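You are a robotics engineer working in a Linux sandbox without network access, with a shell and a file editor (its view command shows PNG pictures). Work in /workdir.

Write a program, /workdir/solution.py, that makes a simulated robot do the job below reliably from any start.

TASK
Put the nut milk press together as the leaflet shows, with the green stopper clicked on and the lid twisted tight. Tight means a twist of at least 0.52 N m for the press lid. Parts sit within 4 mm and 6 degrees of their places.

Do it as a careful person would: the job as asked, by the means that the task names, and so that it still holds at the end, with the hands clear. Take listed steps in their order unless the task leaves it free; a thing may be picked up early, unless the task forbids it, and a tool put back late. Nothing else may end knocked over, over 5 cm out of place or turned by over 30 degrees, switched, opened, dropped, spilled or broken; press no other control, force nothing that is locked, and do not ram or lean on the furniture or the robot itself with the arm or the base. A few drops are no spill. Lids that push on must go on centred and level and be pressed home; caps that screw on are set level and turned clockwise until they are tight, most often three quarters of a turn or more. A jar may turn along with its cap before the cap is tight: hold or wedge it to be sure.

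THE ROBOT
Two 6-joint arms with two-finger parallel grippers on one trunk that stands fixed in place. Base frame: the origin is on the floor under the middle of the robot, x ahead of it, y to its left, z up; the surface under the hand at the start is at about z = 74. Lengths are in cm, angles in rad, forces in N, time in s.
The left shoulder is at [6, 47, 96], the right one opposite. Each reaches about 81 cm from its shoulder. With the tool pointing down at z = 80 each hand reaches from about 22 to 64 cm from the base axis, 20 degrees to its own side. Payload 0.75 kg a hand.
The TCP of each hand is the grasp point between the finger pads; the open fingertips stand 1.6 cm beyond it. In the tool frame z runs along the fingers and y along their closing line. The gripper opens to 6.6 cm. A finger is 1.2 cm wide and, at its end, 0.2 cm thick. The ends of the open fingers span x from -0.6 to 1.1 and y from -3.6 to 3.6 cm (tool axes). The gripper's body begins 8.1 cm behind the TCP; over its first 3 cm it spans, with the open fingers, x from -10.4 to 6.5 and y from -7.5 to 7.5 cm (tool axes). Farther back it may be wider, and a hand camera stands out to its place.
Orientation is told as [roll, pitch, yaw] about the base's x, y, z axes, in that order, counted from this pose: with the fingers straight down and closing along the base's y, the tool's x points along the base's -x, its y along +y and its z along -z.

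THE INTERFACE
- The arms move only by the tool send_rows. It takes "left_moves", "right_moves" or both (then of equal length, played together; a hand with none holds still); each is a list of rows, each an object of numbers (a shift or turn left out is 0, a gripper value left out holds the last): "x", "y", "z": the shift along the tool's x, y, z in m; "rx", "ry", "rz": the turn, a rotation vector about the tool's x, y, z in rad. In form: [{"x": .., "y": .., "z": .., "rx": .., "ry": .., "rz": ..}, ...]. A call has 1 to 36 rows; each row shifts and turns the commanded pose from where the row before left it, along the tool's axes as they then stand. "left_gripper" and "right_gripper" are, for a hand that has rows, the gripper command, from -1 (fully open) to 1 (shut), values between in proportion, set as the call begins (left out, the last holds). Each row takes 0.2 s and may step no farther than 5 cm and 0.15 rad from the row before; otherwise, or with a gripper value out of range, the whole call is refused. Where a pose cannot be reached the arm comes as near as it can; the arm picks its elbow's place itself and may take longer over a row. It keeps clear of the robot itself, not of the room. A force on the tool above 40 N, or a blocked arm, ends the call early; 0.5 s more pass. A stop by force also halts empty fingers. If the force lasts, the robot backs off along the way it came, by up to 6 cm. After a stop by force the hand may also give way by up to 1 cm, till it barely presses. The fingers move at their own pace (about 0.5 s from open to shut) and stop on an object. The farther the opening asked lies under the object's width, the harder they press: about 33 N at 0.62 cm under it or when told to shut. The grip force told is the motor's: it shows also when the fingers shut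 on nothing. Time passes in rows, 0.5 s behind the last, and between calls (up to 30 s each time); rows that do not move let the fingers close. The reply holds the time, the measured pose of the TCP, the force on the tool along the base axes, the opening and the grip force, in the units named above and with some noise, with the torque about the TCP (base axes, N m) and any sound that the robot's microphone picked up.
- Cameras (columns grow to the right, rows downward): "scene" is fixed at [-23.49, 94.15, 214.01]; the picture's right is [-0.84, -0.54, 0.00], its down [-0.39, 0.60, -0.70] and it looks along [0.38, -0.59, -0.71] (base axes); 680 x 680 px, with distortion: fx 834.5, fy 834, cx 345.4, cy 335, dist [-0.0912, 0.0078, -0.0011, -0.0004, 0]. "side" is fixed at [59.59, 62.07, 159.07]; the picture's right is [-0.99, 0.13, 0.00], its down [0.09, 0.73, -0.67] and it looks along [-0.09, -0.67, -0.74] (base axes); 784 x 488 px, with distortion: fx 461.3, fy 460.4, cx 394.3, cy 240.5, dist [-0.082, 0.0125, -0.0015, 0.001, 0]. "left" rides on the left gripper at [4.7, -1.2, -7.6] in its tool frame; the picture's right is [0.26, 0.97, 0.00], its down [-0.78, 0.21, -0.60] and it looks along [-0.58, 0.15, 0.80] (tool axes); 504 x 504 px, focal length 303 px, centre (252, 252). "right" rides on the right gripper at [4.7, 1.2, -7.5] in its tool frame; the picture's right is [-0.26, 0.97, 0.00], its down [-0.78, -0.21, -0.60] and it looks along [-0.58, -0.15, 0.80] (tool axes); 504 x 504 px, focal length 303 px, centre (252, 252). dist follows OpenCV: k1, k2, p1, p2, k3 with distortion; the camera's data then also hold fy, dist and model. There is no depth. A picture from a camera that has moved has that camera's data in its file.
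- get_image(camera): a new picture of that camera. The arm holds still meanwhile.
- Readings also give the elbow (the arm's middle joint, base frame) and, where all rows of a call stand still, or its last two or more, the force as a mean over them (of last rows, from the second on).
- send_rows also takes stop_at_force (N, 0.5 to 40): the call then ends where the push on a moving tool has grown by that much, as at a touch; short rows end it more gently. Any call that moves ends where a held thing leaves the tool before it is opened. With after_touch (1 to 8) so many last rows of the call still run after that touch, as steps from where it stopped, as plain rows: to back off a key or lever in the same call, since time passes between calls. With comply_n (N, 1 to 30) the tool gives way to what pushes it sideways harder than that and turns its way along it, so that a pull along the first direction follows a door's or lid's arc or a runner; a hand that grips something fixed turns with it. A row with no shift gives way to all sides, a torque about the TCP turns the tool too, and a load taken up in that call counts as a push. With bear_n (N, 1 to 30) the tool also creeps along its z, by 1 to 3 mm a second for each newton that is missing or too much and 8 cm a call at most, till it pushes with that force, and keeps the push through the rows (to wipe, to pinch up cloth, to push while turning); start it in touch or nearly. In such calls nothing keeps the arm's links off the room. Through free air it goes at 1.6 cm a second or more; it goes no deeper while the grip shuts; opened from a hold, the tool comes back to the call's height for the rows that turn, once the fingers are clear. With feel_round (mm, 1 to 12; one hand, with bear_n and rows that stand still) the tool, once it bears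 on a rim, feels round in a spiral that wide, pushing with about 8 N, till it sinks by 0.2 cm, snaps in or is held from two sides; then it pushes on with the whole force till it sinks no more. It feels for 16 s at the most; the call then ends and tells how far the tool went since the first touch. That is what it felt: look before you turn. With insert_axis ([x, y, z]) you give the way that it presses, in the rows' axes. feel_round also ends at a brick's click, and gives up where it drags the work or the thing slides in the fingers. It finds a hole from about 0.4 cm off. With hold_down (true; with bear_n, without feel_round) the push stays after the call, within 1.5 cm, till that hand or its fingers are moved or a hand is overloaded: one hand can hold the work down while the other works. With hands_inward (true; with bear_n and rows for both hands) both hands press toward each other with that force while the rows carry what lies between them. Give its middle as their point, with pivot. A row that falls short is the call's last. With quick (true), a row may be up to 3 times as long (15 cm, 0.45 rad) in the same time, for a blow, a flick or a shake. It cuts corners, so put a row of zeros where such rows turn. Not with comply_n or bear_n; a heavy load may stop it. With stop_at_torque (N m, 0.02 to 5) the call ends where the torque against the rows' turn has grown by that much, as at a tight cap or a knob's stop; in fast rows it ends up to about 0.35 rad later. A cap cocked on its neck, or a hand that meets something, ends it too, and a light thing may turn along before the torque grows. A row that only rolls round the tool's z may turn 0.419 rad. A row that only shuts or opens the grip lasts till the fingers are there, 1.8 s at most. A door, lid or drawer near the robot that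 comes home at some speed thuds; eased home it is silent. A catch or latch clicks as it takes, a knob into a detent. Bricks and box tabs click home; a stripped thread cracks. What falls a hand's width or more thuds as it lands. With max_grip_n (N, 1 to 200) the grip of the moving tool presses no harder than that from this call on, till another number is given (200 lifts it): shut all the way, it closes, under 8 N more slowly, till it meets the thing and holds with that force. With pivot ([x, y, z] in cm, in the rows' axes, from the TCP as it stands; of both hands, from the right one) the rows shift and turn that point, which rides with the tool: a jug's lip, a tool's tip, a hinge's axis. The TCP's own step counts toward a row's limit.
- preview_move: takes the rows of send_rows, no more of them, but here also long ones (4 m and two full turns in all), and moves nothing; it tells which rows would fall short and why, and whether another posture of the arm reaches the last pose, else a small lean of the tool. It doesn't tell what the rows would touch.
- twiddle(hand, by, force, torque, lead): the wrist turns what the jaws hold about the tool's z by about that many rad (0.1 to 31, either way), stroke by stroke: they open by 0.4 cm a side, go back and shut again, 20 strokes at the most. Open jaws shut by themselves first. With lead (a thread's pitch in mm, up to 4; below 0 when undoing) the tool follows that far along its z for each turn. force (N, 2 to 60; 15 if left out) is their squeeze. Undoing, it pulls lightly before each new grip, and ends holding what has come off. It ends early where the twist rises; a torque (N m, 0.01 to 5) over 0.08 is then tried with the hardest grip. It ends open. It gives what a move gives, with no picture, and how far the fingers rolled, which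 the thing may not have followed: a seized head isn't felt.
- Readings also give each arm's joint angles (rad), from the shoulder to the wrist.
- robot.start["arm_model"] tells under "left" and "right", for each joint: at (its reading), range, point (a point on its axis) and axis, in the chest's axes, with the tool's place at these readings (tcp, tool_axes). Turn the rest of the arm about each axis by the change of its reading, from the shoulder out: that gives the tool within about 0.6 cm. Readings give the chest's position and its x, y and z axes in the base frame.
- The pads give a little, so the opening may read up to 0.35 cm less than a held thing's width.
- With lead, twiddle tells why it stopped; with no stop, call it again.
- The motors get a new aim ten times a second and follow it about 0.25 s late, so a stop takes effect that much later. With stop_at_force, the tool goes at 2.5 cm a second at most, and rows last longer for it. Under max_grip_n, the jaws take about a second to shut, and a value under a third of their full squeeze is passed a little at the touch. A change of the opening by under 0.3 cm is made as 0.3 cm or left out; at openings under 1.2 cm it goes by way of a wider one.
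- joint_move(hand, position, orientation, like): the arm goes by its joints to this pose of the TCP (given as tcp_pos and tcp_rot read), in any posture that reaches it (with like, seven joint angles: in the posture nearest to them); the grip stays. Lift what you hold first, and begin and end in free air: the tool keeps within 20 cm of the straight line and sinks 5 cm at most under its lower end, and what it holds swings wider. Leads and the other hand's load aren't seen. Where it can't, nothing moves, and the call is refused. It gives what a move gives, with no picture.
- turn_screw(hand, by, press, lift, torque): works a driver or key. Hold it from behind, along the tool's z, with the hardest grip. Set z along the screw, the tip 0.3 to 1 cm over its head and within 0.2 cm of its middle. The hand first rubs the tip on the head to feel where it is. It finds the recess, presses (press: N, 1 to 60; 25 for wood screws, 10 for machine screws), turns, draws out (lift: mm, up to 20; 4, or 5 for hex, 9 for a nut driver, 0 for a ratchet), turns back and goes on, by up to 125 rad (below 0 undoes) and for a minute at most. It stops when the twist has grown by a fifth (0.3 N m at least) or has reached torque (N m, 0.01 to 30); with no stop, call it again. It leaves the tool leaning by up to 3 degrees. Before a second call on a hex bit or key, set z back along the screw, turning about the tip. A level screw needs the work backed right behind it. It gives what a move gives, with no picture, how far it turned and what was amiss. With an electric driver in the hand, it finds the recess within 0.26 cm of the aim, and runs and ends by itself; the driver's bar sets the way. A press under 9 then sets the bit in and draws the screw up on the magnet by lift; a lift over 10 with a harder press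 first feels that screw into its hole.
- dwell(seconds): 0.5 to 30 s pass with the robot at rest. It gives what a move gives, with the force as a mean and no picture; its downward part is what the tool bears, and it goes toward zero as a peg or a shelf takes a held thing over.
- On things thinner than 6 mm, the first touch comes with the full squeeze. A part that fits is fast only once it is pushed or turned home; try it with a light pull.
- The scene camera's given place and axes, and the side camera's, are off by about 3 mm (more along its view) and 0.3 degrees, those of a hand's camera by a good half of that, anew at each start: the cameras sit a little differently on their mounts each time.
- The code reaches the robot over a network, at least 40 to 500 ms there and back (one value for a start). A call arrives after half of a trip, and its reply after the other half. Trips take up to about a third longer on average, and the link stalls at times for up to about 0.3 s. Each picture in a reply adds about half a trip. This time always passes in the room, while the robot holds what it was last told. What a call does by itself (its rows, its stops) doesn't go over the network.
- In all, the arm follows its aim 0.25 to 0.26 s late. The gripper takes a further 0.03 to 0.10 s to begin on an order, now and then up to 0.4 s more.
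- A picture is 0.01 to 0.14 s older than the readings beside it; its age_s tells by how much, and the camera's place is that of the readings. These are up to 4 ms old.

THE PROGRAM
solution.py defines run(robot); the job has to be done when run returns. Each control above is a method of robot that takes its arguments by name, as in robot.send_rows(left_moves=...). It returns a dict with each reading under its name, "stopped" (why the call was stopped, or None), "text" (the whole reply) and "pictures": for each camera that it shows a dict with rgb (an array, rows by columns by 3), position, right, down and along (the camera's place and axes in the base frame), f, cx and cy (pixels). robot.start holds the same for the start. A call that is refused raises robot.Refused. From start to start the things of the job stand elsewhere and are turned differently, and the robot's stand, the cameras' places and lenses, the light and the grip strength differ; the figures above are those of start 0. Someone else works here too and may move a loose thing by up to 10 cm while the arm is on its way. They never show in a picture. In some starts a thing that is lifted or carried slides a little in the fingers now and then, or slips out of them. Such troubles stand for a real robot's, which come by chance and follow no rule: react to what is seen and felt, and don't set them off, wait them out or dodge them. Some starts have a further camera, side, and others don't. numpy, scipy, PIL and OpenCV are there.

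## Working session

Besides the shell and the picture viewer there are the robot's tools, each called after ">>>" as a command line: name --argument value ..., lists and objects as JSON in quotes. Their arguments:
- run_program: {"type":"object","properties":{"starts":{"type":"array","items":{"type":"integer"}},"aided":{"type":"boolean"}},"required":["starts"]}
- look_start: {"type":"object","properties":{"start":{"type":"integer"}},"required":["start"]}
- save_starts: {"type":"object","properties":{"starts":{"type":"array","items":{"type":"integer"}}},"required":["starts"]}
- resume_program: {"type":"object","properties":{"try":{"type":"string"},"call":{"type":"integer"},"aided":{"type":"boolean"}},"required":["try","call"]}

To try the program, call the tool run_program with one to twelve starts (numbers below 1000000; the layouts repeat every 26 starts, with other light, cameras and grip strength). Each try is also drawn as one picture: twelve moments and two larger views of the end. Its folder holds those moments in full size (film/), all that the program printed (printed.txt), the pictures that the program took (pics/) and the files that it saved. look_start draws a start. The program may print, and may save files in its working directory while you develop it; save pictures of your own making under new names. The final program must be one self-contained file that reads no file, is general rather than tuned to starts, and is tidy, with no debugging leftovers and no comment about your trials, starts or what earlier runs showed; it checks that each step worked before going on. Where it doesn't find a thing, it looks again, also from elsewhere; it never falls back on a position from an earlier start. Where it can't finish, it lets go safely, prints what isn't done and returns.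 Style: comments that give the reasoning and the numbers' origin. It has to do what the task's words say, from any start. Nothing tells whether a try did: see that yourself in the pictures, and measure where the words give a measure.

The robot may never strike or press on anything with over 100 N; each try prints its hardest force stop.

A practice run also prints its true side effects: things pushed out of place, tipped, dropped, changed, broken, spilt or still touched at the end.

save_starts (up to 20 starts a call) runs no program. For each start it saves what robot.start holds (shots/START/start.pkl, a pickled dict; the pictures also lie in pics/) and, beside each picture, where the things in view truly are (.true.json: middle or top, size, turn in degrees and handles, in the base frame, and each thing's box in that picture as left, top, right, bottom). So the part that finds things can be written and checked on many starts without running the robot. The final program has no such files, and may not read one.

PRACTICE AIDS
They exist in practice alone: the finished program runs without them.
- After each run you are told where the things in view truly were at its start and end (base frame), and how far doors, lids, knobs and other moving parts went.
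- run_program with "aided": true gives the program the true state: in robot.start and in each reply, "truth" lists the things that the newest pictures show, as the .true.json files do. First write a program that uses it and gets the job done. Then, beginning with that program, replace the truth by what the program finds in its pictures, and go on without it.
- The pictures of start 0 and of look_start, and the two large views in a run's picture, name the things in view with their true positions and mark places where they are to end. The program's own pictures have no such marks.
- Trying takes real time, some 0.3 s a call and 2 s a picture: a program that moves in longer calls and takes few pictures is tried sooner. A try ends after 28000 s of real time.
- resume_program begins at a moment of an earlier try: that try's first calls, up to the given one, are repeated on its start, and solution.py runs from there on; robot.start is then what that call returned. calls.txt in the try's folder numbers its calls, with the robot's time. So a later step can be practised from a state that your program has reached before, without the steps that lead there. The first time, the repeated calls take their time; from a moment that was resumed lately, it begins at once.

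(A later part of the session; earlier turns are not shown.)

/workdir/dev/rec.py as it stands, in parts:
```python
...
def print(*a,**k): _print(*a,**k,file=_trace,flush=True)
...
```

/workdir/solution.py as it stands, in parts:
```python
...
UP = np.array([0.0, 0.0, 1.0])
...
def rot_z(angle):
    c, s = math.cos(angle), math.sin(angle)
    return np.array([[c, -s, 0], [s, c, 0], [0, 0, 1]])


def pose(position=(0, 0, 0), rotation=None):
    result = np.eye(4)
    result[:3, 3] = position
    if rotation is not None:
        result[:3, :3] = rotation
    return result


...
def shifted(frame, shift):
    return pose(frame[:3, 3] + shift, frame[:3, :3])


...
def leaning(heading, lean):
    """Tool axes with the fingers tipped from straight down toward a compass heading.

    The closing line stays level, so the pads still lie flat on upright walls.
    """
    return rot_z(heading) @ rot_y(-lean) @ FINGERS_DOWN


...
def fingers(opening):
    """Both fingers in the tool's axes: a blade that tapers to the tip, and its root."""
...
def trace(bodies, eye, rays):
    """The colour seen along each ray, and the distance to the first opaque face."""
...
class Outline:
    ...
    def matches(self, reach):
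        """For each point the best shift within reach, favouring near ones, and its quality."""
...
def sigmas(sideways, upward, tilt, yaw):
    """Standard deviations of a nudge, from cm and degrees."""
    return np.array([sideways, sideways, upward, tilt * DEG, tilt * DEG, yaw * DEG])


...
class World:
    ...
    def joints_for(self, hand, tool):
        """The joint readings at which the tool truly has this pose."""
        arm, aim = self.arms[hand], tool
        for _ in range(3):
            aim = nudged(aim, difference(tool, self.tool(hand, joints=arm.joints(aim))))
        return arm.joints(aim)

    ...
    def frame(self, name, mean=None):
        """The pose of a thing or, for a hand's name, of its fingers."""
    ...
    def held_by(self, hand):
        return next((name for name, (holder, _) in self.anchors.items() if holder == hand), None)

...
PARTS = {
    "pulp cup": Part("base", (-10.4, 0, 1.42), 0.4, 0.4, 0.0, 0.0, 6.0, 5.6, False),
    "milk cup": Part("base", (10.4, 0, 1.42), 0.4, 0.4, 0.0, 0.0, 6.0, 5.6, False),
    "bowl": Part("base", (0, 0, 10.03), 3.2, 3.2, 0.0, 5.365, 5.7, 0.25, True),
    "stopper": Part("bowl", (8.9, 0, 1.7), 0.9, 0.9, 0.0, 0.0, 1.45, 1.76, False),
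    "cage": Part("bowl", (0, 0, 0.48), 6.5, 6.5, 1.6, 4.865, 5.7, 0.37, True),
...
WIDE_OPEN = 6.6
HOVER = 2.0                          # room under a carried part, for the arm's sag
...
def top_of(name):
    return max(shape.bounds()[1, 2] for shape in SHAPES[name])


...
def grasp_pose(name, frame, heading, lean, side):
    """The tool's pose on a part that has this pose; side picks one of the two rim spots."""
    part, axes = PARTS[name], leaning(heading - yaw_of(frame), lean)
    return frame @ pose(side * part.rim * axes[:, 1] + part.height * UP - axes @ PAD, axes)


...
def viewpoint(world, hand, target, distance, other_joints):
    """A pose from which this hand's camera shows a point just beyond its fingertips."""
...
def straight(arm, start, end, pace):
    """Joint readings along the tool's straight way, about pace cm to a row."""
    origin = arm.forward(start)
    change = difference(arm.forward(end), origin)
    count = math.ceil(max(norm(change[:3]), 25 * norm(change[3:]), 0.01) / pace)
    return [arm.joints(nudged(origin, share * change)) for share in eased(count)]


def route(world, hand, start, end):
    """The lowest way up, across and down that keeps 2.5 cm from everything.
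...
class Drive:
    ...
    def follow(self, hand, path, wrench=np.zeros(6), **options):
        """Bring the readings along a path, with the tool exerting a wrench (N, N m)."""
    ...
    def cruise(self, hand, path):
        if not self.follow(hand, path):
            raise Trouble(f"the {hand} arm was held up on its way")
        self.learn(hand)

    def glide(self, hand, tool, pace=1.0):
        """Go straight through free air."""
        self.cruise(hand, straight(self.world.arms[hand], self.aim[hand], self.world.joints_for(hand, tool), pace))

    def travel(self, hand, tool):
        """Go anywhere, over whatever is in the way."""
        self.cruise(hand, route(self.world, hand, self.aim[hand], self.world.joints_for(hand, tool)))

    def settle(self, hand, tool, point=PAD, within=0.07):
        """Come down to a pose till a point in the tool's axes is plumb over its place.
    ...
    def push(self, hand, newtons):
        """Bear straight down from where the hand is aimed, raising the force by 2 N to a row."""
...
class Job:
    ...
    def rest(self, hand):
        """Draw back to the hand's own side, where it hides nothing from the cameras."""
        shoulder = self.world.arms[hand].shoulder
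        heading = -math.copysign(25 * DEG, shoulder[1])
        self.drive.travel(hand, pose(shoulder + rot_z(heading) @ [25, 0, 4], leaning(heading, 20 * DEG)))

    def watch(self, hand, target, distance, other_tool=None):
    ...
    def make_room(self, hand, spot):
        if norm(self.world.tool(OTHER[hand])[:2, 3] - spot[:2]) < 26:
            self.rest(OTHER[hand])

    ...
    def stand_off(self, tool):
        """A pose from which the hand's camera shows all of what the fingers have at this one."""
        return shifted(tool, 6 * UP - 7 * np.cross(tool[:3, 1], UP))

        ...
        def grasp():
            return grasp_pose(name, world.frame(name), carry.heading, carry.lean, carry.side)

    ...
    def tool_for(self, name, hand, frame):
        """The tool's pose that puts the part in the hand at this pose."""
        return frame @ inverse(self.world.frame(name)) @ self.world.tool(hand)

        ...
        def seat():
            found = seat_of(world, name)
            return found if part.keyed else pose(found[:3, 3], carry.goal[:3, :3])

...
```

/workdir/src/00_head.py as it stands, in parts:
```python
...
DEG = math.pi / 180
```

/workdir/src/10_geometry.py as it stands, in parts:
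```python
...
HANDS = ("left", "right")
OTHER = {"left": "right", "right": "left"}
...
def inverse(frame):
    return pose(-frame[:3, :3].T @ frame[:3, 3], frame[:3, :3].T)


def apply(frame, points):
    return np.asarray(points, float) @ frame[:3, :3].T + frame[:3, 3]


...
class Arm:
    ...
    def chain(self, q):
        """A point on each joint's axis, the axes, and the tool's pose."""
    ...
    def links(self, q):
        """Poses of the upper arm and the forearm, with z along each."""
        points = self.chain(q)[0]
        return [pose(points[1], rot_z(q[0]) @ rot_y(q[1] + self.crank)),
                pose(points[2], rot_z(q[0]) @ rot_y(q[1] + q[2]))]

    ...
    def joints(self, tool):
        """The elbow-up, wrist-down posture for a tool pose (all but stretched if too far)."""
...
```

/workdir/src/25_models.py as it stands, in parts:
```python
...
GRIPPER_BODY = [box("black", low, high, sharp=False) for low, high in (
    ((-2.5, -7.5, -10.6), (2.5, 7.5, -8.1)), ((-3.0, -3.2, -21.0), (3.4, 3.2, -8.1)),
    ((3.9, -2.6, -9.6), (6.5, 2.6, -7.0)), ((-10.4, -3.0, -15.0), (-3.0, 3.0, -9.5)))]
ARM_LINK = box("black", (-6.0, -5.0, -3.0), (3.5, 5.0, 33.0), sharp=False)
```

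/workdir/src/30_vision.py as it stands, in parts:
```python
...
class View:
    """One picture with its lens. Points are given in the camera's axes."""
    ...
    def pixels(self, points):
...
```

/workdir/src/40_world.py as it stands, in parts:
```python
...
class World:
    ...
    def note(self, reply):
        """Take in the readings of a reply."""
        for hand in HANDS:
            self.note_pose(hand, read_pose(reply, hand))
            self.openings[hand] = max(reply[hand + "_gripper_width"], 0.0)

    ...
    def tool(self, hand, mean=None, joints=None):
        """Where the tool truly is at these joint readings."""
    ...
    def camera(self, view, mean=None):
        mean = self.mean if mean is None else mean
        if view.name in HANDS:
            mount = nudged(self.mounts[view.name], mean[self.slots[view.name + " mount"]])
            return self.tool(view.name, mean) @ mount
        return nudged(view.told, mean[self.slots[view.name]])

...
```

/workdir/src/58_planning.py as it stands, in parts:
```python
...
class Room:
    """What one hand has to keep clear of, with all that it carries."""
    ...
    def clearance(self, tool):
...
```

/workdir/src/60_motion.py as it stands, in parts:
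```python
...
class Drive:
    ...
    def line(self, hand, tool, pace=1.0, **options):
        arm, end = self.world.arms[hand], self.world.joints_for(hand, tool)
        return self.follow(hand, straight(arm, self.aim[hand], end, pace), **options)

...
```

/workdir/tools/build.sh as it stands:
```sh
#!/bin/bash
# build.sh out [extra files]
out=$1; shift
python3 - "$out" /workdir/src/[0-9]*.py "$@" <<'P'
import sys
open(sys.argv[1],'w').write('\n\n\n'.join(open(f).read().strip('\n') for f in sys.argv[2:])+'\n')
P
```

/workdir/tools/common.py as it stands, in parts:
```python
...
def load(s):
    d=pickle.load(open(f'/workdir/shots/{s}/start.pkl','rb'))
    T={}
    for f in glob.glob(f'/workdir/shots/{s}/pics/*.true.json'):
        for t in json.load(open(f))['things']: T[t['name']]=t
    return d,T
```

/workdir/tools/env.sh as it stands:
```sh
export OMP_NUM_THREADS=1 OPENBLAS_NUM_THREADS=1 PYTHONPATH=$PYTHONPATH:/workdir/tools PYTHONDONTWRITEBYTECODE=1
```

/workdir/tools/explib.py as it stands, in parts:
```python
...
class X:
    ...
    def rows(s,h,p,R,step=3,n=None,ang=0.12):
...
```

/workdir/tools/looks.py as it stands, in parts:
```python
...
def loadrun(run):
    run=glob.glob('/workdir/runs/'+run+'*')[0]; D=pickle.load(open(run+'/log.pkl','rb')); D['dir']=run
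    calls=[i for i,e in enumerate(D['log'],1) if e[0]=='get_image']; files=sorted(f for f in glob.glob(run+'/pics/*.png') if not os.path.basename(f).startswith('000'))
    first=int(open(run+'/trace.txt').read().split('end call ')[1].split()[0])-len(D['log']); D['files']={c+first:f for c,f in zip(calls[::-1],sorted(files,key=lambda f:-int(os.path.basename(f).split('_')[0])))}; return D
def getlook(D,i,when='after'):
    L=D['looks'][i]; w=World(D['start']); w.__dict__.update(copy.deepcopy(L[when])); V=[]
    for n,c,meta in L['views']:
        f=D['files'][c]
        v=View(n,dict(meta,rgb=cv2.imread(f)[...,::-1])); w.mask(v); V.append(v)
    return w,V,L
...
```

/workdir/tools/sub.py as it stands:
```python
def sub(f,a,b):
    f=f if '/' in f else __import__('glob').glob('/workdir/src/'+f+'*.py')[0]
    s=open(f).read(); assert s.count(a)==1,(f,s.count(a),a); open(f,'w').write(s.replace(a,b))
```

```bash
cd /workdir && . tools/env.sh; cat > /tmp/u.py <<'E'
from looks import *
D=loadrun('007'); w,V,L=getlook(D,6)
for k,a,r in D['log'][-2:]:
    w.note(r)
    for h in HANDS: print(h,w.tool(h)[:3,3],w.joints[h]/DEG,w.arms[h].chain(w.joints[h])[0][2:4].tolist().__repr__()[:0],len(a.get(h+'_moves',[])), Room(w,h,w.openings[h],ignore=list(w.anchors),other_joints=w.joints[OTHER[h]]).clearance(w.tool(h)))
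print((inverse(w.tool('right'))@w.tool('left')))
v=View('scene',dict(D['start']['pictures']['scene'],rgb=cv2.imread(D['dir']+'/film/11_214s.png')[...,::-1])); print(v.size)
im=cv2.resize(v.rgb[...,::-1].copy(),None,fx=3,fy=3,interpolation=cv2.INTER_CUBIC); im=(255*(im/255.)**.6).astype(np.uint8); cam=w.camera(v)
for h in HANDS:
    for sh,f in [(s,w.tool(h)) for s in GRIPPER_BODY]+[(ARM_LINK,w.arms[h].links(w.joints[h])[1])]:
        P=(v.pixels(apply(inverse(cam)@f,sh.corners))*3+1).astype(int)
        for i in range(8):
            for b in(1,2,4):
                if not i&b: cv2.line(im,tuple(P[i]),tuple(P[i+b]),(0,255,0) if h=='left' else (0,0,255),1)
cv2.imwrite('/tmp/o.png',im[300:1400,:1300])
E
python3 /tmp/u.py
```

```text
left [42.01  6.09 99.2 ] [-49.86  14.12  93.99   4.52  31.57  -3.73]  12 -1.9549264106569542
right [37.12  1.11 79.72] [56.77 41.48 82.73  1.91 31.42 -3.83]  0 -1.66296324380252
left [ 42.92   6.15 101.  ] [-49.02  13.23  92.93   4.17  30.84  -4.03]  0 -2.772026076411672
right [36.64 -0.61 84.25] [56.26 37.55 77.98  0.94 48.27 -1.07]  36 -2.1588522238658663
[[  0.04  -0.93   0.37 -13.53]
 [  0.7   -0.24  -0.67  -1.47]
 [  0.71   0.29   0.64 -13.44]
 [  0.     0.     0.     1.  ]]
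[640 400]
```

View /tmp/o.png

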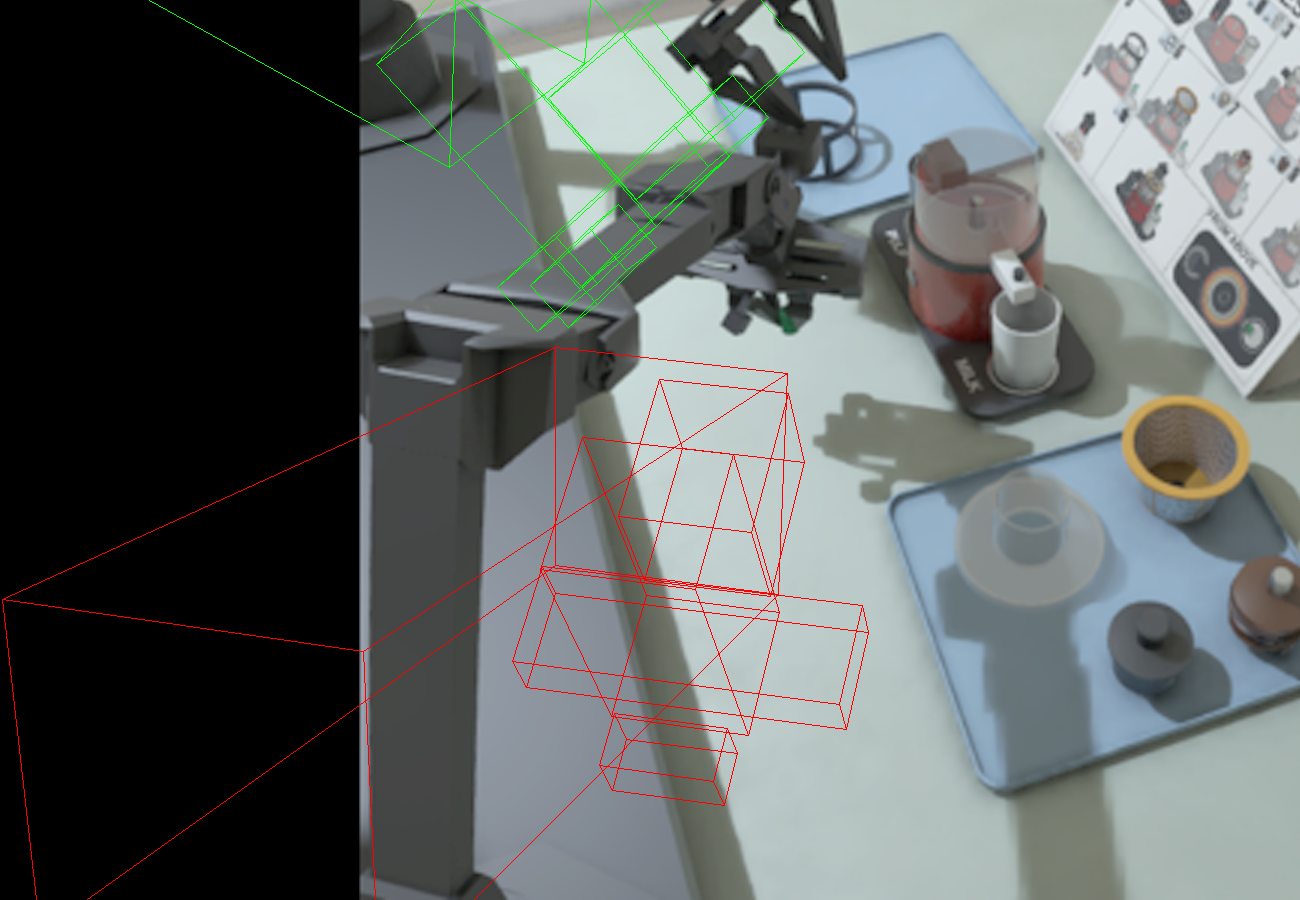

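```bash
cd /workdir && . tools/env.sh; python3 - <<'E'
from sub import sub
sub('25','[(0, 0), (0.88, 0), (0.88, 2.2), (0, 2.2)]','[(0, 0), (0.9, 0), (0.9, 2.0), (0.7, 2.2), (0, 2.2)]')
sub('55','1.45, 1.76','1.45, 1.7')
sub('40','''                flaw = 0.01 + 0.2 * norm(outline.to_camera[:3, 3]) / outline.view.focal[0]
                terms.append((couplings[key], slopes, reach, *outline.matches(reach), outline.weights,
                              np.diag(sigmas(flaw, 2 * flaw, 0.15, 0.15) ** 2)))
''','''                # The smaller the outline, the more depth and turn they feign.
                distance, size = norm(outline.to_camera[:3, 3]), np.ptp(outline.points, axis=0).max() + 0.1
                flaw = 0.012 + 0.2 * distance / outline.view.focal[0]
                turn = 0.1 + flaw / size / DEG
                terms.append((couplings[key], slopes, reach, *outline.matches(reach), outline.weights,
                              np.diag(sigmas(flaw, flaw * (1 + distance / size), 1.5 * turn, turn) ** 2)))
''')
sub('60','''        for first in range(0, len(rows), 36):
            self.reply = self.robot.send_rows(**{hand + "_moves": rows[first:first + 36]}, **options)
''','''        for batch in np.array_split(rows, math.ceil(len(rows) / 36)):
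            self.reply = self.robot.send_rows(**{hand + "_moves": list(batch)}, **options)
''')
sub('58','''def viewpoint(world, hand, target, distance, other_joints):''','''def viewpoint(world, hand, target, distance):''')
sub('58','''Room(world, hand, WIDE_OPEN, other_joints=other_joints), world.mounts[hand]''','''Room(world, hand, WIDE_OPEN), world.mounts[hand]''')
sub('58','''opening, ignore=(), other_joints=None):''','''opening, ignore=()):''')
sub('58','''        if other_joints is not None:
            # The robot refuses to bring its own parts closer than a centimetre or two.
            other = OTHER[hand]
            self.things.append((fingers(world.openings[other]) + GRIPPER_BODY,
                                inverse(world.tool(other, joints=other_joints)), 2.0))
            self.things.append(([ARM_LINK], inverse(world.arms[other].links(other_joints)[1]), 2.0))
''','''        other = OTHER[hand]
        if other not in ignore:     # its shape is known only roughly, hence the margin
            self.things.append((fingers(world.openings[other]) + GRIPPER_BODY, inverse(world.tool(other)), 1.5))
            self.things.append(([ARM_LINK], inverse(world.arms[other].links(world.joints[other])[1]), 1.5))
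''')
sub('58','name, frame, lift, other_joints=None):','name, frame, lift, alone=True):')
sub('58','[name, *nest], other_joints)','[name, *nest, OTHER[hand] if alone else None])')
sub('58','''def route(world, hand, start, end):
    """The lowest way up, across and down that keeps 2.5 cm from everything.
''','''def route(world, hand, start, end, ignore=()):
    """The lowest way up, across and down that keeps 2.5 cm from everything.
''')
sub('58','''world.openings[hand], other_joints=world.joints[OTHER[hand]])''','''world.openings[hand], ignore)''')
sub('80','''    def watch(self, hand, target, distance, other_tool=None):
        other = OTHER[hand]
        joints = self.world.joints[other] if other_tool is None else self.world.joints_for(other, other_tool)
        tool = viewpoint(self.world, hand, target, distance, joints)
''','''    def watch(self, hand, target, distance):
        tool = viewpoint(self.world, hand, target, distance)
''')
sub('80','''    def make_room(self, hand, spot):
        if norm(self.world.tool(OTHER[hand])[:2, 3] - spot[:2]) < 26:
            self.rest(OTHER[hand])
''','''    def go(self, hand, tool):
        """Travel with the right of way: the other hand draws back if it is near the path."""
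        world = self.world
        path = route(world, hand, self.drive.aim[hand], world.joints_for(hand, tool), [OTHER[hand]])
        other_arm = Room(world, hand, world.openings[hand], world.anchors.keys() - {world.held_by(hand)})
        if min(other_arm.clearance(world.tool(hand, joints=joints)) for joints in path) < 2:
            self.rest(OTHER[hand])
        self.drive.cruise(hand, path)
''')
sub('80','''        self.make_room(hand, world.frame(name)[:3, 3])
        self.drive.travel(hand, self.stand_off(grasp()))''','''        self.go(hand, self.stand_off(grasp()))''')
sub('80','''        self.drive.travel(hand, shifted(grasp(), ''','''        self.go(hand, shifted(grasp(), ''')
sub('80','''        self.drive.travel(hand, self.stand_off(tool))''','''        self.go(hand, self.stand_off(tool))''')
sub('80','''        self.make_room(hand, spot[:3, 3])
        self.drive.travel(hand, ''','''        self.go(hand, ''')
sub('80','''        over = self.tool_for(name, hand, shifted(seat(), (part.clear + HOVER) * UP))
        self.watch(OTHER[hand], seat()[:3, 3] + (part.clear + 1) * UP, 22, over)
        self.drive.travel(hand, over)
''','''        self.go(hand, self.tool_for(name, hand, shifted(seat(), (part.clear + HOVER) * UP)))
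        self.watch(OTHER[hand], seat()[:3, 3] + (part.clear + 1) * UP, 22)
''')
sub('80','''        drive.travel(hand, shifted(grasp_pose("lid"''','''        self.go(hand, shifted(grasp_pose("lid"''')
sub('80','sigmas(0.25, 0.25, 3.0, 1.5)','sigmas(0.15, 0.15, 2.5, 1.5)')
sub('80','''        self.drive.push(hand, 0)
        self.let_go("stopper", hand)
        self.drive.push(OTHER[hand], 0)
        self.let_go("bowl", OTHER[hand])
''','''        self.drive.push(hand, 0)
        self.release("stopper", hand)
        self.drive.push(OTHER[hand], 0)
        self.release("bowl", OTHER[hand])
        for each in HANDS:
            self.watch(each, seat[:3, 3], 18)
''')
sub('80','''    def let_go(self, name, hand):
        part = PARTS[name]''','''    def release(self, name, hand):
        part = PARTS[name]''')
sub('80','''        tool = self.world.tool(hand)
        self.drive.glide(hand, shifted(tool, (top_of(name) - part.height + 2.5) * UP))
''','''        self.drive.glide(hand, shifted(self.world.tool(hand), (top_of(name) - part.height + 2.5) * UP))

    def let_go(self, name, hand):
        tool = self.world.tool(hand)
        self.release(name, hand)
''')
E
tools/build.sh solution.py dev/rec.py; cat > tools/last.sh <<'E'
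#!/bin/bash
# last.sh [n]: traces of the last n tries
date; for d in $(ls -dtr /workdir/runs/* | tail -${1:-1}); do echo "#### $d"; sed 's/  */ /g' $d/trace.txt | grep -v '^ *[~^]*$'; done
E
chmod +x tools/last.sh
```

```text
(no output)
```

>>> resume_program --try "006_start4" --call 107 --aided true

```text
start 4: the program ran to its end; ended at 216 s after 41 calls; force stops 0; side effects: press stopper is still touched; picture: runs/008_start4/film.png
truly, at the start (base frame, cm): milk cup middle [42.2, -36.8, 78.2], turned -94.0 degrees; pulp cup middle [44.4, 40.5, 78.2], turned -88.0 degrees; press bowl middle [63.7, 32.7, 77.9], turned -88.0 degrees; wiper cage middle [47.8, 30.1, 77.4], turned -88.0 degrees; cone strainer middle [62.2, -23.7, 77.6], turned -94.0 degrees; auger middle [62.2, -37.2, 78.1], turned -94.0 degrees; pusher middle [52.2, -36.5, 77.7], turned -94.0 degrees; spout stopper middle [55.6, 22.9, 75.5], turned -88.0 degrees; press lid middle [48.6, -23.7, 77.8], turned -94.0 degrees; milk press motor base middle [55.5, 3.0, 80.6], turned -90.0 degrees; milk press parts tray middle [55.2, 32.4, 74.5], turned -88.0 degrees
truly, at the end (base frame, cm): milk cup middle [55.7, -7.2, 79.2], turned -4.0 degrees; pulp cup middle [55.7, 13.3, 79.2], turned -112.0 degrees; press bowl middle [55.5, 2.9, 87.5], turned -90.0 degrees; wiper cage middle [47.8, 30.1, 77.4], turned -88.0 degrees; cone strainer middle [62.2, -23.7, 77.6], turned -94.0 degrees; auger middle [62.2, -37.2, 78.1], turned -94.0 degrees; pusher middle [52.2, -36.5, 77.7], turned -94.0 degrees; spout stopper middle [55.5, -6.0, 88.4], turned -137.0 degrees; press lid middle [48.6, -23.7, 77.8], turned -94.0 degrees; milk press motor base middle [55.5,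 3.0, 80.6], turned -90.0 degrees; milk press fittings tray middle [53.3, -29.1, 74.5], turned -94.0 degrees; milk press leaflet middle [82.3, 3.5, 87.3], turned -90.0 degrees; milk press parts tray middle [55.2, 32.4, 74.5], turned -88.0 degrees
truly, parts that move: brown gift box lid flap turns from 90 (shut) to 0 (open) degrees: 0 at the start, 0 to 0 on the way, 0 at the end; brown gift box lid turns from 90 (shut) to 0 (open) degrees: 0 at the start, 0 to 0 on the way, 0 at the end; brown gift box left lid wing turns from 90 (shut) to 0 (open) degrees: 0 at the start, 0 to 0 on the way, 0 at the end; brown gift box right lid wing turns from 90 (shut) to 0 (open) degrees: 0 at the start, 0 to 0 on the way, 0 at the end
ValueError: The truth value of an array with more than one element is ambiguous. Use a.any() or a.all()
```

```bash
cd /workdir && tools/last.sh
```

```text
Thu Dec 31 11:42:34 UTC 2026
#### /workdir/runs/008_start4
== stopper call 107 t 0 cpu 1
 plan stopper: left cost 1.6 heading -30 lean 10 side 1 last False
 [109 t155 L0] refine stopper 0.95 stopper: err [-0.09 0.11 -0.02] tilt 0.0/0 | 
 [112 t159 L1] refine stopper 0.84 stopper: err [-0.05 0.13 -0.02] tilt 0.0/0 | 
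 [116] settle x4 [0.07 0.03 0.12]
 [117] settle x1 [-0.04 -0.03 -0.04]
 [118] grip left 1.43 F 33.1
 [120 t169 L2] refine stopper 0.67 stopper: err [ 0.01 0.13 -0.03] tilt 3.9/0 | 
 [123 t178 L3] refine stopper 0.66 stopper: err [-0.03 0.01 -0.07] tilt 2.1/4 | 
 [124] settle x1 [-0. -0.15 0.14]
 plan stopper: right cost 3.3 heading 60 lean 25 side 1 last True
 [132 t194 L4] refine stopper 0.97 stopper: err [-0.07 0.01 -0.01] tilt 0.0/0 | 
 [135 t197 L5] refine stopper 0.82 stopper: err [-0.1 0.02 -0.02] tilt 0.0/0 | 
 [136] settle x1 [-0.01 0.11 0.07]
 [138] settle x2 [0.07 0.03 0.04]
 [139] grip right 1.39 F 33.1
 [141 t204 L6] refine stopper 0.54 stopper: err [-0.15 0.12 -0.12] tilt 4.7/2 | 
 [145 t212 L7] refine stopper 0.84 stopper: err [-0.09 0.04 -0.03] tilt 3.9/5 | bowl: err [-0.1 0.09 0.03] tilt 0.2/0 yaw -90.1/-90.0
 [146] settle x1 [ 0.01 0.02 -0.14]
 [148 t216 L8] refine stopper 0.72 stopper: err [-0.1 0.1 0.03] tilt 0.6/1 | bowl: err [-0.1 0.08 0.03] tilt 0.1/0 yaw -90.1/-90.0
Traceback (most recent call last):
 File "solution.py", line 1805, in run
 try: job.run()
 File "solution.py", line 1731, in run
 self.fit(name)
 File "solution.py", line 1771, in g
 r=f(self,*a,**k)
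 File "solution.py", line 1717, in fit
 self.click_stopper(carry.hand, seat)
 File "solution.py", line 1660, in click_stopper
 self.hold_bowl(OTHER[hand])
 File "solution.py", line 1647, in hold_bowl
 for (lean, side), costs in grasp_costs(world, hand, "bowl", bowl, 3.5, world.joints[OTHER[hand]]).items():
 File "solution.py", line 1171, in grasp_costs
 room = Room(world, hand, gape_for(name), [name, *nest, OTHER[hand] if alone else None])
ValueError: The truth value of an array with more than one element is ambiguous. Use a.any() or a.all()
end call 148 t 216 cpu 8 wall 75 in calls 67
```

```bash
cd /workdir && . tools/env.sh; python3 - <<'E'
from sub import sub
sub('80','3.5, world.joints[OTHER[hand]])','3.5, alone=False)')
E
tools/build.sh solution.py dev/rec.py
```

```text
(no output)
```

>>> resume_program --try "006_start4" --call 107 --aided true

```text
start 4: the program ran to its end; ended at 650 s after 318 calls; force stops 0; side effects: none; picture: runs/009_start4/film.png
truly, at the start (base frame, cm): milk cup middle [42.2, -36.8, 78.2], turned -94.0 degrees; pulp cup middle [44.4, 40.5, 78.2], turned -88.0 degrees; press bowl middle [63.7, 32.7, 77.9], turned -88.0 degrees; wiper cage middle [47.8, 30.1, 77.4], turned -88.0 degrees; cone strainer middle [62.2, -23.7, 77.6], turned -94.0 degrees; auger middle [62.2, -37.2, 78.1], turned -94.0 degrees; pusher middle [52.2, -36.5, 77.7], turned -94.0 degrees; spout stopper middle [55.6, 22.9, 75.5], turned -88.0 degrees; press lid middle [48.6, -23.7, 77.8], turned -94.0 degrees; milk press motor base middle [55.5, 3.0, 80.6], turned -90.0 degrees; milk press parts tray middle [55.2, 32.4, 74.5], turned -88.0 degrees
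truly, at the end (base frame, cm): milk cup middle [55.7, -7.3, 79.2], turned -4.0 degrees; pulp cup middle [55.7, 13.3, 79.2], turned -112.0 degrees; press bowl middle [55.5, 3.2, 87.5], turned -91.0 degrees; wiper cage middle [55.4, 3.2, 87.5], turned -91.0 degrees; cone strainer middle [55.5, 3.2, 87.7], turned -112.0 degrees; auger middle [55.5, 3.0, 88.6], turned -33.0 degrees; pusher middle [55.4, 3.1, 96.2], turned -4.0 degrees; press lid middle [55.5, 3.2, 93.3], turned -105.0 degrees; brown gift box lid flap middle [31.5, -58.9, 74.1], turned to 0.0 degrees (shut 90.0, open 0.0); milk press fittings tray middle [53.3, -29.1, 74.5], turned -94.0 degrees; milk press parts tray middle [55.2, 32.4, 74.5], turned -88.0 degrees; brown gift box lid middle [31.5, -68.5, 74.1], turned to 0.0 degrees (shut 90.0, open 0.0); brown gift box left lid wing middle [21.5, -68.2, 74.1], turned to 0.0 degrees (shut 90.0, open 0.0); brown gift box right lid wing middle [41.6, -68.2, 74.1], turned to 0.0 degrees (shut 90.0, open 0.0)
truly, parts that move: brown gift box lid flap turns from 90 (shut) to 0 (open) degrees: 0 at the start, 0 to 0 on the way, 0 at the end; brown gift box lid turns from 90 (shut) to 0 (open) degrees: 0 at the start, 0 to 0 on the way, 0 at the end; brown gift box left lid wing turns from 90 (shut) to 0 (open) degrees: 0 at the start, 0 to 0 on the way, 0 at the end; brown gift box right lid wing turns from 90 (shut) to 0 (open) degrees: 0 at the start, 0 to 0 on the way, 0 at the end
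```

```bash
cd /workdir && tools/last.sh | tail -n +20
```

```text
 [144 t211 L7] refine stopper 0.89 stopper: err [-0.03 0.03 -0.01] tilt 3.9/4 | bowl: err [-0.1 0.08 0.03] tilt 0.2/0 yaw -90.1/-90.0
 [146] settle x2 [0.08 0.03 0.28]
 [148 t215 L8] refine stopper 0.83 stopper: err [-0.11 0.1 -0.03] tilt 0.4/1 | bowl: err [-0.1 0.08 0.03] tilt 0.2/0 yaw -90.1/-90.0
 [151] settle x1 [0.02 0.01 0.01]
 [152] settle x1 [ 0.02 -0.08 0.01]
 [153] grip left 0.31 F 32.5
 [156 t227 L9] refine bowl 0.60 bowl: err [ 0.01 -0.04 -0.11] tilt 0.7/1 yaw -90.3/-91.0 | base: err [-0.04 0.08 0. ] tilt 0.0/0
 [160] settle x4 [ 0.13 -0.14 0.19]
 lower [ 0.38 -0.06 0.87] [-2.9, -4.1, 9.1]
 lower [ 0.53 -0.03 0.85] [-3.2, -2.9, 14.7]
short 0.8533596942969695
4 [4.5, 2.0, 15.4] [ 0.44 -0.02 0.84]
8 [1.5, 0.8, 18.0] [ 0.33 -0.06 0.81]
12 [9.4, 7.8, 23.0] [ 0.3 -0.07 0.81]
16 [9.1, 7.1, 25.9] [ 0.24 -0.13 0.78]
20 [9.2, 7.0, 29.4] [ 0.14 -0.25 0.74]
25 [3.8, 3.2, 30.4] [-0.96 -0.81 -0.9 ]
30 [4.9, 3.3, 36.2] [-1.05 -0.95 -0.96]
 !! call 171 None ['heard: thud']
 [181 t263 L10] refine stopper 0.22 stopper: err [-0.41 1.08 10.13] tilt 0.0/90 | bowl: err [-0.03 0.07 0.06] tilt 0.3/0 yaw -90.8/-91.0
stopper seat 0.22 [0. 0. 0.] [0. 0. 0.]
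== cage call 181 t 263 cpu 10
 plan cage: left cost 2.8 heading -60 lean 30 side -1 last True
 [183 t270 L11] refine cage 0.85 cage: err [-0.09 -0.01 0. ] tilt 0.1/0 yaw -87.6/-88.0 | 
 [186 t273 L12] refine cage 0.73 cage: err [-0.11 0.03 -0. ] tilt 0.1/0 yaw -87.7/-88.0 | 
 [187] settle x1 [0.06 0.04 0. ]
 [188] settle x1 [-0.1 -0. -0.16]
 [189] grip left 0.34 F 33.0
 [191 t278 L13] refine cage 0.78 cage: err [-0.07 0.07 -0. ] tilt 0.4/1 yaw -85.4/-85.0 | 
 [196 t290 L14] refine cage 0.76 cage: err [-0. 0.07 0.02] tilt 1.2/1 yaw -90.7/-91.0 | bowl: err [-0.01 0.06 0.05] tilt 0.2/0 yaw -90.7/-91.0
 [197] settle x1 [0.1 0.08 0.17]
 [199 t292 L15] refine cage 0.78 cage: err [-0.01 0.09 0.01] tilt 0.1/0 yaw -90.7/-91.0 | bowl: err [-0.01 0.06 0.05] tilt 0.2/0 yaw -90.7/-91.0
 [200] settle x1 [-0.01 0.06 0.23]
 lower [ 0.17 -0.3 1.84] [0.7, -0.7, 11.3]
 lower [ 0.23 -0.38 1.85] [0.3, -0.1, 12.8]
short 0.2471181264889224
 [208 t305 L16] refine cage 0.66 cage: err [-0.02 0.15 0.04] tilt 0.3/0 yaw -90.1/-90.0 | bowl: err [-0.01 0.27 0.06] tilt 0.1/0 yaw -90.6/-90.0
cage seat 0.66 [-0. -0.2 0. ] [-0.13 -0.24 0.63]
== strainer call 208 t 305 cpu 17
 plan strainer: right cost 4.8 heading 45 lean 45 side -1 last True
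 [210 t312 L17] refine strainer 0.66 strainer: err [-0.09 0.02 0. ] tilt 0.0/0 | 
 [213 t314 L18] refine strainer 0.47 strainer: err [-0. 0.13 0.01] tilt 0.0/0 | 
 [217] settle x4 [ 0.07 -0.11 0.2 ]
 [218] settle x1 [0.04 0.08 0.1 ]
 [219] grip right 0.95 F 32.8
 [221 t325 L19] refine strainer 0.57 strainer: err [-0.09 0.17 0.03] tilt 4.9/5 | 
 [226 t336 L20] refine strainer 0.67 strainer: err [-0.04 0.16 0.03] tilt 3.5/4 | bowl: err [-0.01 0.26 0.06] tilt 0.1/0 yaw -90.6/-90.0
 [228] settle x2 [-0.13 0.18 0.15]
 [230 t341 L21] refine strainer 0.67 strainer: err [-0.05 0.13 0.07] tilt 0.3/0 | bowl: err [-0.02 0.25 0.06] tilt 0.1/0 yaw -90.5/-90.0
 [234] settle x4 [ 0.2 -0.01 0.04]
 lower [-0.11 0.06 0.98] [0.1, -0.4, 0.2]
short -0.11649836036054362
 [241 t356 L22] refine strainer 0.79 strainer: err [-0.12 0.11 0.14] tilt 0.1/0 | bowl: err [-0.11 0.24 0.06] tilt 0.1/0 yaw -90.6/-91.0
strainer seat 0.79 [-0.01 0.06 0.1 ] [ 0.07 -0.05 0. ]
== auger call 241 t 356 cpu 25
 plan auger: right cost 0.4 heading 15 lean 10 side 1 last False
 [243 t363 L23] refine auger 0.61 auger: err [-0. -0.02 0.06] tilt 0.0/0 | 
 [246 t366 L24] refine auger 0.47 auger: err [-0.02 0.01 0.06] tilt 0.0/0 | 
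 [249] settle x3 [ 0.06 -0.05 -0.08]
 [250] settle x1 [-0.05 0.03 -0.01]
 [251] grip right 1.50 F 32.7
 [253 t374 L25] refine auger 0.54 auger: err [-0.15 0.07 -0.03] tilt 0.9/0 | 
 [256 t384 L26] refine auger 0.51 auger: err [-0.04 0.01 -0.04] tilt 0.5/1 | 
 [257] settle x1 [0.02 0.06 0.1 ]
 plan auger: left cost 2.9 heading -90 lean 35 side 1 last True
 [265 t400 L27] refine auger 0.67 auger: err [-0.09 0.05 0.05] tilt 0.0/0 | 
 [268 t403 L28] refine auger 0.66 auger: err [-0.04 0.07 0.06] tilt 0.0/0 | 
 [270] settle x2 [-0.08 0. -0.07]
 [271] settle x1 [0. 0.11 0.02]
 [272] grip left 1.50 F 33.0
 [274 t410 L29] refine auger 0.48 auger: err [0.03 0.18 0.03] tilt 1.5/0 | 
 [278 t418 L30] refine auger 0.46 auger: err [-0. 0.14 0.04] tilt 0.6/1 | base: err [-0.01 0.1 -0. ] tilt 0.0/0
 [279] settle x1 [ 0. 0.07 -0.12]
 [281 t421 L31] refine auger 0.46 auger: err [-0.04 0.11 0.14] tilt 0.3/0 | base: err [-0.01 0.1 -0. ] tilt 0.0/0
 [283] settle x2 [ 0.03 -0.01 -0.25]
 lower [ 0.73 -0.58 1.93] [2.8, -2.9, 13.5]
 lower [ 0.83 -0.66 1.92] [2.1, -2.3, 13.6]
short 1.9203749170866757
 [291 t435 L32] refine auger 0.30 auger: err [-0.04 0.11 0.02] tilt 0.7/0 | base: err [-0.01 0.1 -0. ] tilt 0.0/0
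auger seat 0.3 [-0. -0.03 0.04] [-0.57 -0.47 0. ]
== lid call 291 t 435 cpu 34
 plan lid: right cost 0.4 heading 30 lean 10 side 1 last False
 [293 t441 L33] refine lid 0.79 lid: err [ 0.01 0.01 -0.03] tilt 0.1/0 | 
 [296 t444 L34] refine lid 0.69 lid: err [-0. -0.04 -0.01] tilt 0.1/0 | 
 [297] settle x1 [-0.05 0.02 -0. ]
 [298] settle x1 [0.04 0.08 0.01]
 [299] grip right 5.75 F 32.9
 [301 t450 L35] refine lid 0.59 lid: err [-0.05 -0.02 0.06] tilt 0.4/0 | 
 [304 t459 L36] refine lid 0.50 lid: err [-0.06 -0.01 -0.02] tilt 0.2/0 | 
 [305] settle x1 [ 0.14 -0.12 0.06]
 plan lid: left cost 2.9 heading -90 lean 35 side 1 last True
 [313 t476 L37] refine lid 0.44 lid: err [-0.1 0.1 0.01] tilt 0.0/0 | 
 [316 t479 L38] refine lid 0.39 lid: err [-0.04 0.08 0. ] tilt 0.0/0 | 
 [318 t479 L39] search lid 1.00 lid: err [-0.06 0.08 0. ] tilt 0.0/0 | 
 [320] settle x2 [ 0.04 -0.04 0.12]
 [322] settle x2 [-0.01 0.09 0.01]
 [323] grip left 5.81 F 33.1
 [325 t490 L40] refine lid 0.39 lid: err [0.08 0.11 0.05] tilt 0.9/1 | 
 [329 t501 L41] refine lid 0.47 lid: err [-0.03 0.07 0.02] tilt 0.7/1 | bowl: err [-0.08 0.21 0.05] tilt 0.1/0 yaw -90.6/-91.0
 [330] settle x1 [-0.07 -0.06 -0.03]
 [332 t504 L42] refine lid 0.49 lid: err [ 0.01 0.14 -0. ] tilt 0.2/0 | bowl: err [-0.07 0.2 0.05] tilt 0.1/0 yaw -90.7/-91.0
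 [336] settle x4 [-0.06 0.12 -0.1 ]
 lower [ 0.13 -0. 0.33] [5.6, -6.9, 2.3]
 lower [ 0.2 -0.02 0.29] [6.2, -5.9, 3.5]
short 0.2944328765217392
 [344 t520 L43] refine lid 0.59 lid: err [-0.01 0.06 0. ] tilt 0.0/0 | bowl: err [-0.08 0.1 0.05] tilt 0.1/0 yaw -90.6/-90.0
lid seat 0.59 [ 0.07 -0.04 0.18] [-0.01 -0.05 -0. ]
twist 40.0 -15.000000000000002 -74.99999999999999
 [347] settle x2 [-0.03 0.07 0.15]
 [349] settle x2 [-0.06 0.01 0.24]
 [350] grip left 5.81 F 33.1
0 -30 [0.11, 0.09, 0.08] [6.1, -8.4, 3.9]
0 -45 [-0.16, -0.19, 0.05] [2.0, -3.0, 0.6]
0 -60 [-0.06, -0.19, 0.11] [-3.7, 3.8, 4.5]
0 -75 [0.08, -0.03, 0.12] [-4.3, 2.5, 4.5]
 [362] settle x4 [ 0.05 0.01 -0.42]
 [363] settle x1 [-0.01 -0.01 0.09]
 [364] grip left 5.75 F 33.1
1 -30 [-0.07, -0.27, 0.09] [9.3, -8.7, -0.3]
1 -45 [-0.12, -0.11, 0.12] [7.9, -7.1, 1.6]
1 -60 [-0.01, -0.12, 0.11] [-1.8, 1.6, 1.3]
1 -75 [0.11, -0.64, 1.25] [-5.7, 2.1, 1.8]
 [375 t568 L44] refine lid 0.58 lid: err [-0.04 0.01 0.06] tilt 0.1/0 | bowl: err [-0.08 -0.1 0.05] tilt 0.1/0 yaw -90.7/-91.0
lid seat 0.58 [ 0.04 0.11 -0.06] [-0.06 -0.07 -0. ]
== pusher call 375 t 568 cpu 50
 plan pusher: right cost 0.4 heading 15 lean 10 side 1 last False
 [377 t574 L45] refine pusher 0.70 pusher: err [0.06 0.04 0. ] tilt 0.0/0 | 
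 [380 t577 L46] refine pusher 0.74 pusher: err [0.02 0.03 0.02] tilt 0.0/0 | 
 [381] settle x1 [-0.01 -0.02 -0.03]
 [382] settle x1 [ 0.02 -0.02 0.03]
 [383] grip right 2.18 F 33.4
 [385 t583 L47] refine pusher 0.68 pusher: err [-0.11 0.06 0.07] tilt 0.9/0 | 
 [387 t587 L48] refine pusher 0.61 pusher: err [-0.09 -0.05 0.04] tilt 0.6/1 | 
 [388] settle x1 [ 0.01 -0.22 -0.04]
 plan pusher: left cost 3.7 heading -90 lean 40 side 1 last True
 [396 t603 L49] refine pusher 0.64 pusher: err [-0.03 -0.03 0. ] tilt 0.0/0 | 
 [399 t606 L50] refine pusher 0.55 pusher: err [-0. 0.03 0.01] tilt 0.1/0 | 
 [401] settle x2 [0.08 0.02 0.08]
 [402] settle x1 [-0.05 0.17 -0.14]
 [403] grip left 2.21 F 33.0
 [405 t613 L51] refine pusher 0.53 pusher: err [0.02 0.17 0.01] tilt 0.8/1 | 
 [409 t623 L52] refine pusher 0.56 pusher: err [-0.02 0.07 0.03] tilt 0.4/0 | lid: err [-0.04 0. 0.06] tilt 0.1/0
 [410] settle x1 [-0.11 -0.04 -0. ]
 [412 t626 L53] refine pusher 0.60 pusher: err [-0.01 0.09 0.06] tilt 0.3/0 | lid: err [-0.04 -0. 0.06] tilt 0.1/0
 [416] settle x4 [ 0.06 -0.01 0.47]
 lower [ 0.08 -0.09 0.05] [-0.4, 0.9, 4.2]
short 0.05412733025059424
 [423 t642 L54] refine pusher 0.69 pusher: err [-0.01 0.02 0.08] tilt 0.4/0 | lid: err [-0.04 -0.01 0.06] tilt 0.1/0
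pusher seat 0.69 [-0.05 -0.08 0.03] [-0.03 -0.41 -0. ]
end call 425 t 650 cpu 59 wall 742 in calls 684
```

```bash
cd /workdir && cat > dev/exp2.py <<'E'
import pickle
def run(robot):
    np.set_printoptions(suppress=True,linewidth=200,precision=2)
    j=Job(robot); w,d=j.world,j.drive; h='right'; arm=w.arms[h]; log={}
    j.rest('left')
    T=pose([55.5,-6,89],leaning(60*DEG,28*DEG)); d.travel(h,shifted(T,2*UP)); d.settle(h,T); q=arm.joints(T)
    def rec(tag): log.setdefault(tag,[]).append(np.r_[(w.tool(h)[:3,3]-T[:3,3])@rot_z(q[0])*10,(w.joints[h]-q)/DEG])
    def bob(side=0.,still=0,pace=.45,up=1.,**kw):
        top=arm.joints(shifted(T,up*UP)); top[0]+=side*DEG
        d.follow(h,straight(arm,q,top,.6)+straight(arm,top,q,pace)+[q]*still,**kw)
    for tag,kw in (('plain',{}),('side',dict(side=.4)),('side still',dict(side=.4,still=2)),('side slow',dict(side=.4,pace=.2)),('stop',dict(side=.4,stop_at_force=30))):
        for k in range(14): bob(**kw); rec(tag)
    for k in range(20): d.follow(h,[q]); rec('zero')
    for k in range(8):
        bob(side=.4); rec('pre'); w.note(robot.dwell(seconds=0.6)); rec('dwell')
    for k,v in log.items(): print(k,'mean',np.mean(v,0),'sd',np.std(v,0))
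    pickle.dump(log,open('log.pkl','wb'))
E
tools/build.sh solution.py dev/exp2.py
```

```text
(no output)
```

>>> run_program --starts '[4]' --aided true

```text
start 4: the program ran to its end; ended at 211 s after 112 calls; force stops 0; side effects: none; picture: runs/010_start4/film.png
truly, at the start (base frame, cm): milk cup middle [42.2, -36.8, 78.2], turned -94.0 degrees; pulp cup middle [44.4, 40.5, 78.2], turned -88.0 degrees; press bowl middle [63.7, 32.7, 77.9], turned -88.0 degrees; wiper cage middle [47.8, 30.1, 77.4], turned -88.0 degrees; cone strainer middle [62.2, -23.7, 77.6], turned -94.0 degrees; auger middle [62.2, -37.2, 78.1], turned -94.0 degrees; pusher middle [52.2, -36.5, 77.7], turned -94.0 degrees; spout stopper middle [55.6, 22.9, 75.5], turned -88.0 degrees; press lid middle [48.6, -23.7, 77.8], turned -94.0 degrees; milk press motor base middle [55.5, 3.0, 80.6], turned -90.0 degrees; milk press parts tray middle [55.2, 32.4, 74.5], turned -88.0 degrees
truly, at the end (base frame, cm): milk cup middle [42.2, -36.8, 78.2], turned -94.0 degrees; pulp cup middle [44.4, 40.5, 78.2], turned -88.0 degrees; press bowl middle [63.7, 32.7, 77.9], turned -88.0 degrees; wiper cage middle [47.8, 30.1, 77.4], turned -88.0 degrees; cone strainer middle [62.2, -23.7, 77.6], turned -94.0 degrees; auger middle [62.2, -37.2, 78.1], turned -94.0 degrees; pusher middle [52.2, -36.5, 77.7], turned -94.0 degrees; spout stopper middle [55.6, 22.9, 75.5], turned -88.0 degrees; press lid middle [48.6, -23.7, 77.8], turned -94.0 degrees; milk press motor base middle [55.5, 3.0, 80.6], turned -90.0 degrees; milk press fittings tray middle [53.3, -29.1, 74.5], turned -94.0 degrees; milk press leaflet middle [82.3, 3.5, 87.3], turned -90.0 degrees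; milk press parts tray middle [55.2, 32.4, 74.5], turned -88.0 degrees
plain mean [ 0.69  3.    0.03  0.23  0.19 -0.32  0.16  0.07  0.03] sd [0.52 0.6  1.15 0.06 0.19 0.29 0.14 0.23 0.21]
side mean [ 0.18  0.42 -0.15  0.   -0.11  0.31  0.22 -0.41 -0.18] sd [0.74 0.95 0.75 0.1  0.23 0.42 0.12 0.27 0.21]
side still mean [-1.12 -2.01  0.31 -0.22 -0.6   1.17  0.31 -0.86 -0.48] sd [0.74 0.86 1.56 0.09 0.22 0.39 0.14 0.23 0.17]
side slow mean [-3.31 -3.1   0.7  -0.32 -1.37  2.62  0.49 -1.72 -0.97] sd [1.1  0.46 0.92 0.07 0.35 0.7  0.21 0.45 0.3 ]
stop mean [-5.57 -4.36  1.69 -0.45 -2.1   3.83  0.64 -2.29 -1.38] sd [0.72 0.96 1.22 0.11 0.19 0.27 0.16 0.21 0.25]
zero mean [-6.72 -5.55 -1.37 -0.59 -2.05  4.25  0.83 -2.47 -1.6 ] sd [0.08 0.11 0.69 0.01 0.07 0.07 0.06 0.07 0.08]
pre mean [-5.93 -6.16  2.71 -0.59 -2.43  4.3   0.64 -2.65 -1.45] sd [0.52 0.92 0.62 0.1  0.16 0.31 0.15 0.24 0.17]
dwell mean [-6.21 -6.27  2.01 -0.62 -2.41  4.38  0.7  -2.67 -1.51] sd [0.61 0.77 1.19 0.09 0.16 0.28 0.18 0.17 0.2 ]
```

```bash
cd /workdir && python3 - <<'E'
import pickle,numpy as np
np.set_printoptions(suppress=True,linewidth=200,precision=2)
L=pickle.load(open('runs/010_start4/log.pkl','rb'))
print(np.array(L['zero']).T); print((np.array(L['dwell'])-L['pre']).T[:3]); print(np.array(L['side']).T[:3])
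E
```

```text
[[-6.66 -6.66 -6.66 -6.62 -6.6  -6.6  -6.6  -6.66 -6.74 -6.74 -6.74 -6.8  -6.8  -6.72 -6.72 -6.78 -6.78 -6.78 -6.78 -6.92]
 [-5.53 -5.53 -5.53 -5.31 -5.45 -5.45 -5.45 -5.53 -5.47 -5.47 -5.47 -5.55 -5.55 -5.61 -5.61 -5.69 -5.69 -5.69 -5.69 -5.71]
 [-0.1  -0.3  -0.4  -0.6  -0.7  -0.8  -1.   -1.1  -1.3  -1.4  -1.5  -1.7  -1.8  -1.8  -1.9  -2.   -2.1  -2.2  -2.3  -2.3 ]
 [-0.59 -0.59 -0.59 -0.58 -0.59 -0.59 -0.59 -0.6  -0.59 -0.59 -0.59 -0.6  -0.6  -0.62 -0.57 -0.58 -0.58 -0.58 -0.58 -0.62]
 [-2.2  -2.19 -2.18 -2.07 -2.06 -2.05 -2.04 -2.05 -2.06 -2.06 -2.05 -2.05 -2.05 -1.97 -1.97 -1.98 -1.98 -1.97 -1.96 -1.96]
 [ 4.34  4.35  4.36  4.16  4.15  4.16  4.18  4.22  4.28  4.28  4.29  4.34  4.35  4.19  4.19  4.22  4.23  4.24  4.25  4.24]
 [ 0.86  0.86  0.87  0.83  0.84  0.84  0.84  0.85  0.86  0.86  0.87  0.88  0.88  0.9   0.72  0.73  0.73  0.73  0.73  0.88]
 [-2.54 -2.57 -2.58 -2.37 -2.37 -2.39 -2.41 -2.44 -2.49 -2.5  -2.51 -2.55 -2.57 -2.4  -2.42 -2.45 -2.46 -2.47 -2.49 -2.41]
 [-1.64 -1.65 -1.65 -1.59 -1.61 -1.62 -1.63 -1.64 -1.65 -1.66 -1.66 -1.68 -1.69 -1.7  -1.45 -1.47 -1.47 -1.48 -1.48 -1.6 ]]
[[-0.22 -0.14 -0.14 -0.08 -1.24 -0.14 -0.14 -0.14]
 [ 0.04 -0.02 -0.02 -0.44 -0.33 -0.02 -0.02 -0.02]
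 [-0.5  -0.4  -0.5  -0.5  -2.3  -0.5  -0.4  -0.5 ]]
[[ 0.07  0.33  1.67  1.67  0.51 -0.39 -0.22 -0.08 -0.62 -0.04  0.33  0.03  0.39 -1.19]
 [ 0.94  2.48  1.26  1.26  0.87  1.16  0.04 -0.44 -0.17  0.28  0.62 -0.64 -0.66 -1.11]
 [-1.   -0.8  -0.1  -0.3  -0.1  -2.2   0.4   0.2  -0.2   0.6   0.7  -0.2   0.2   0.7 ]]
```

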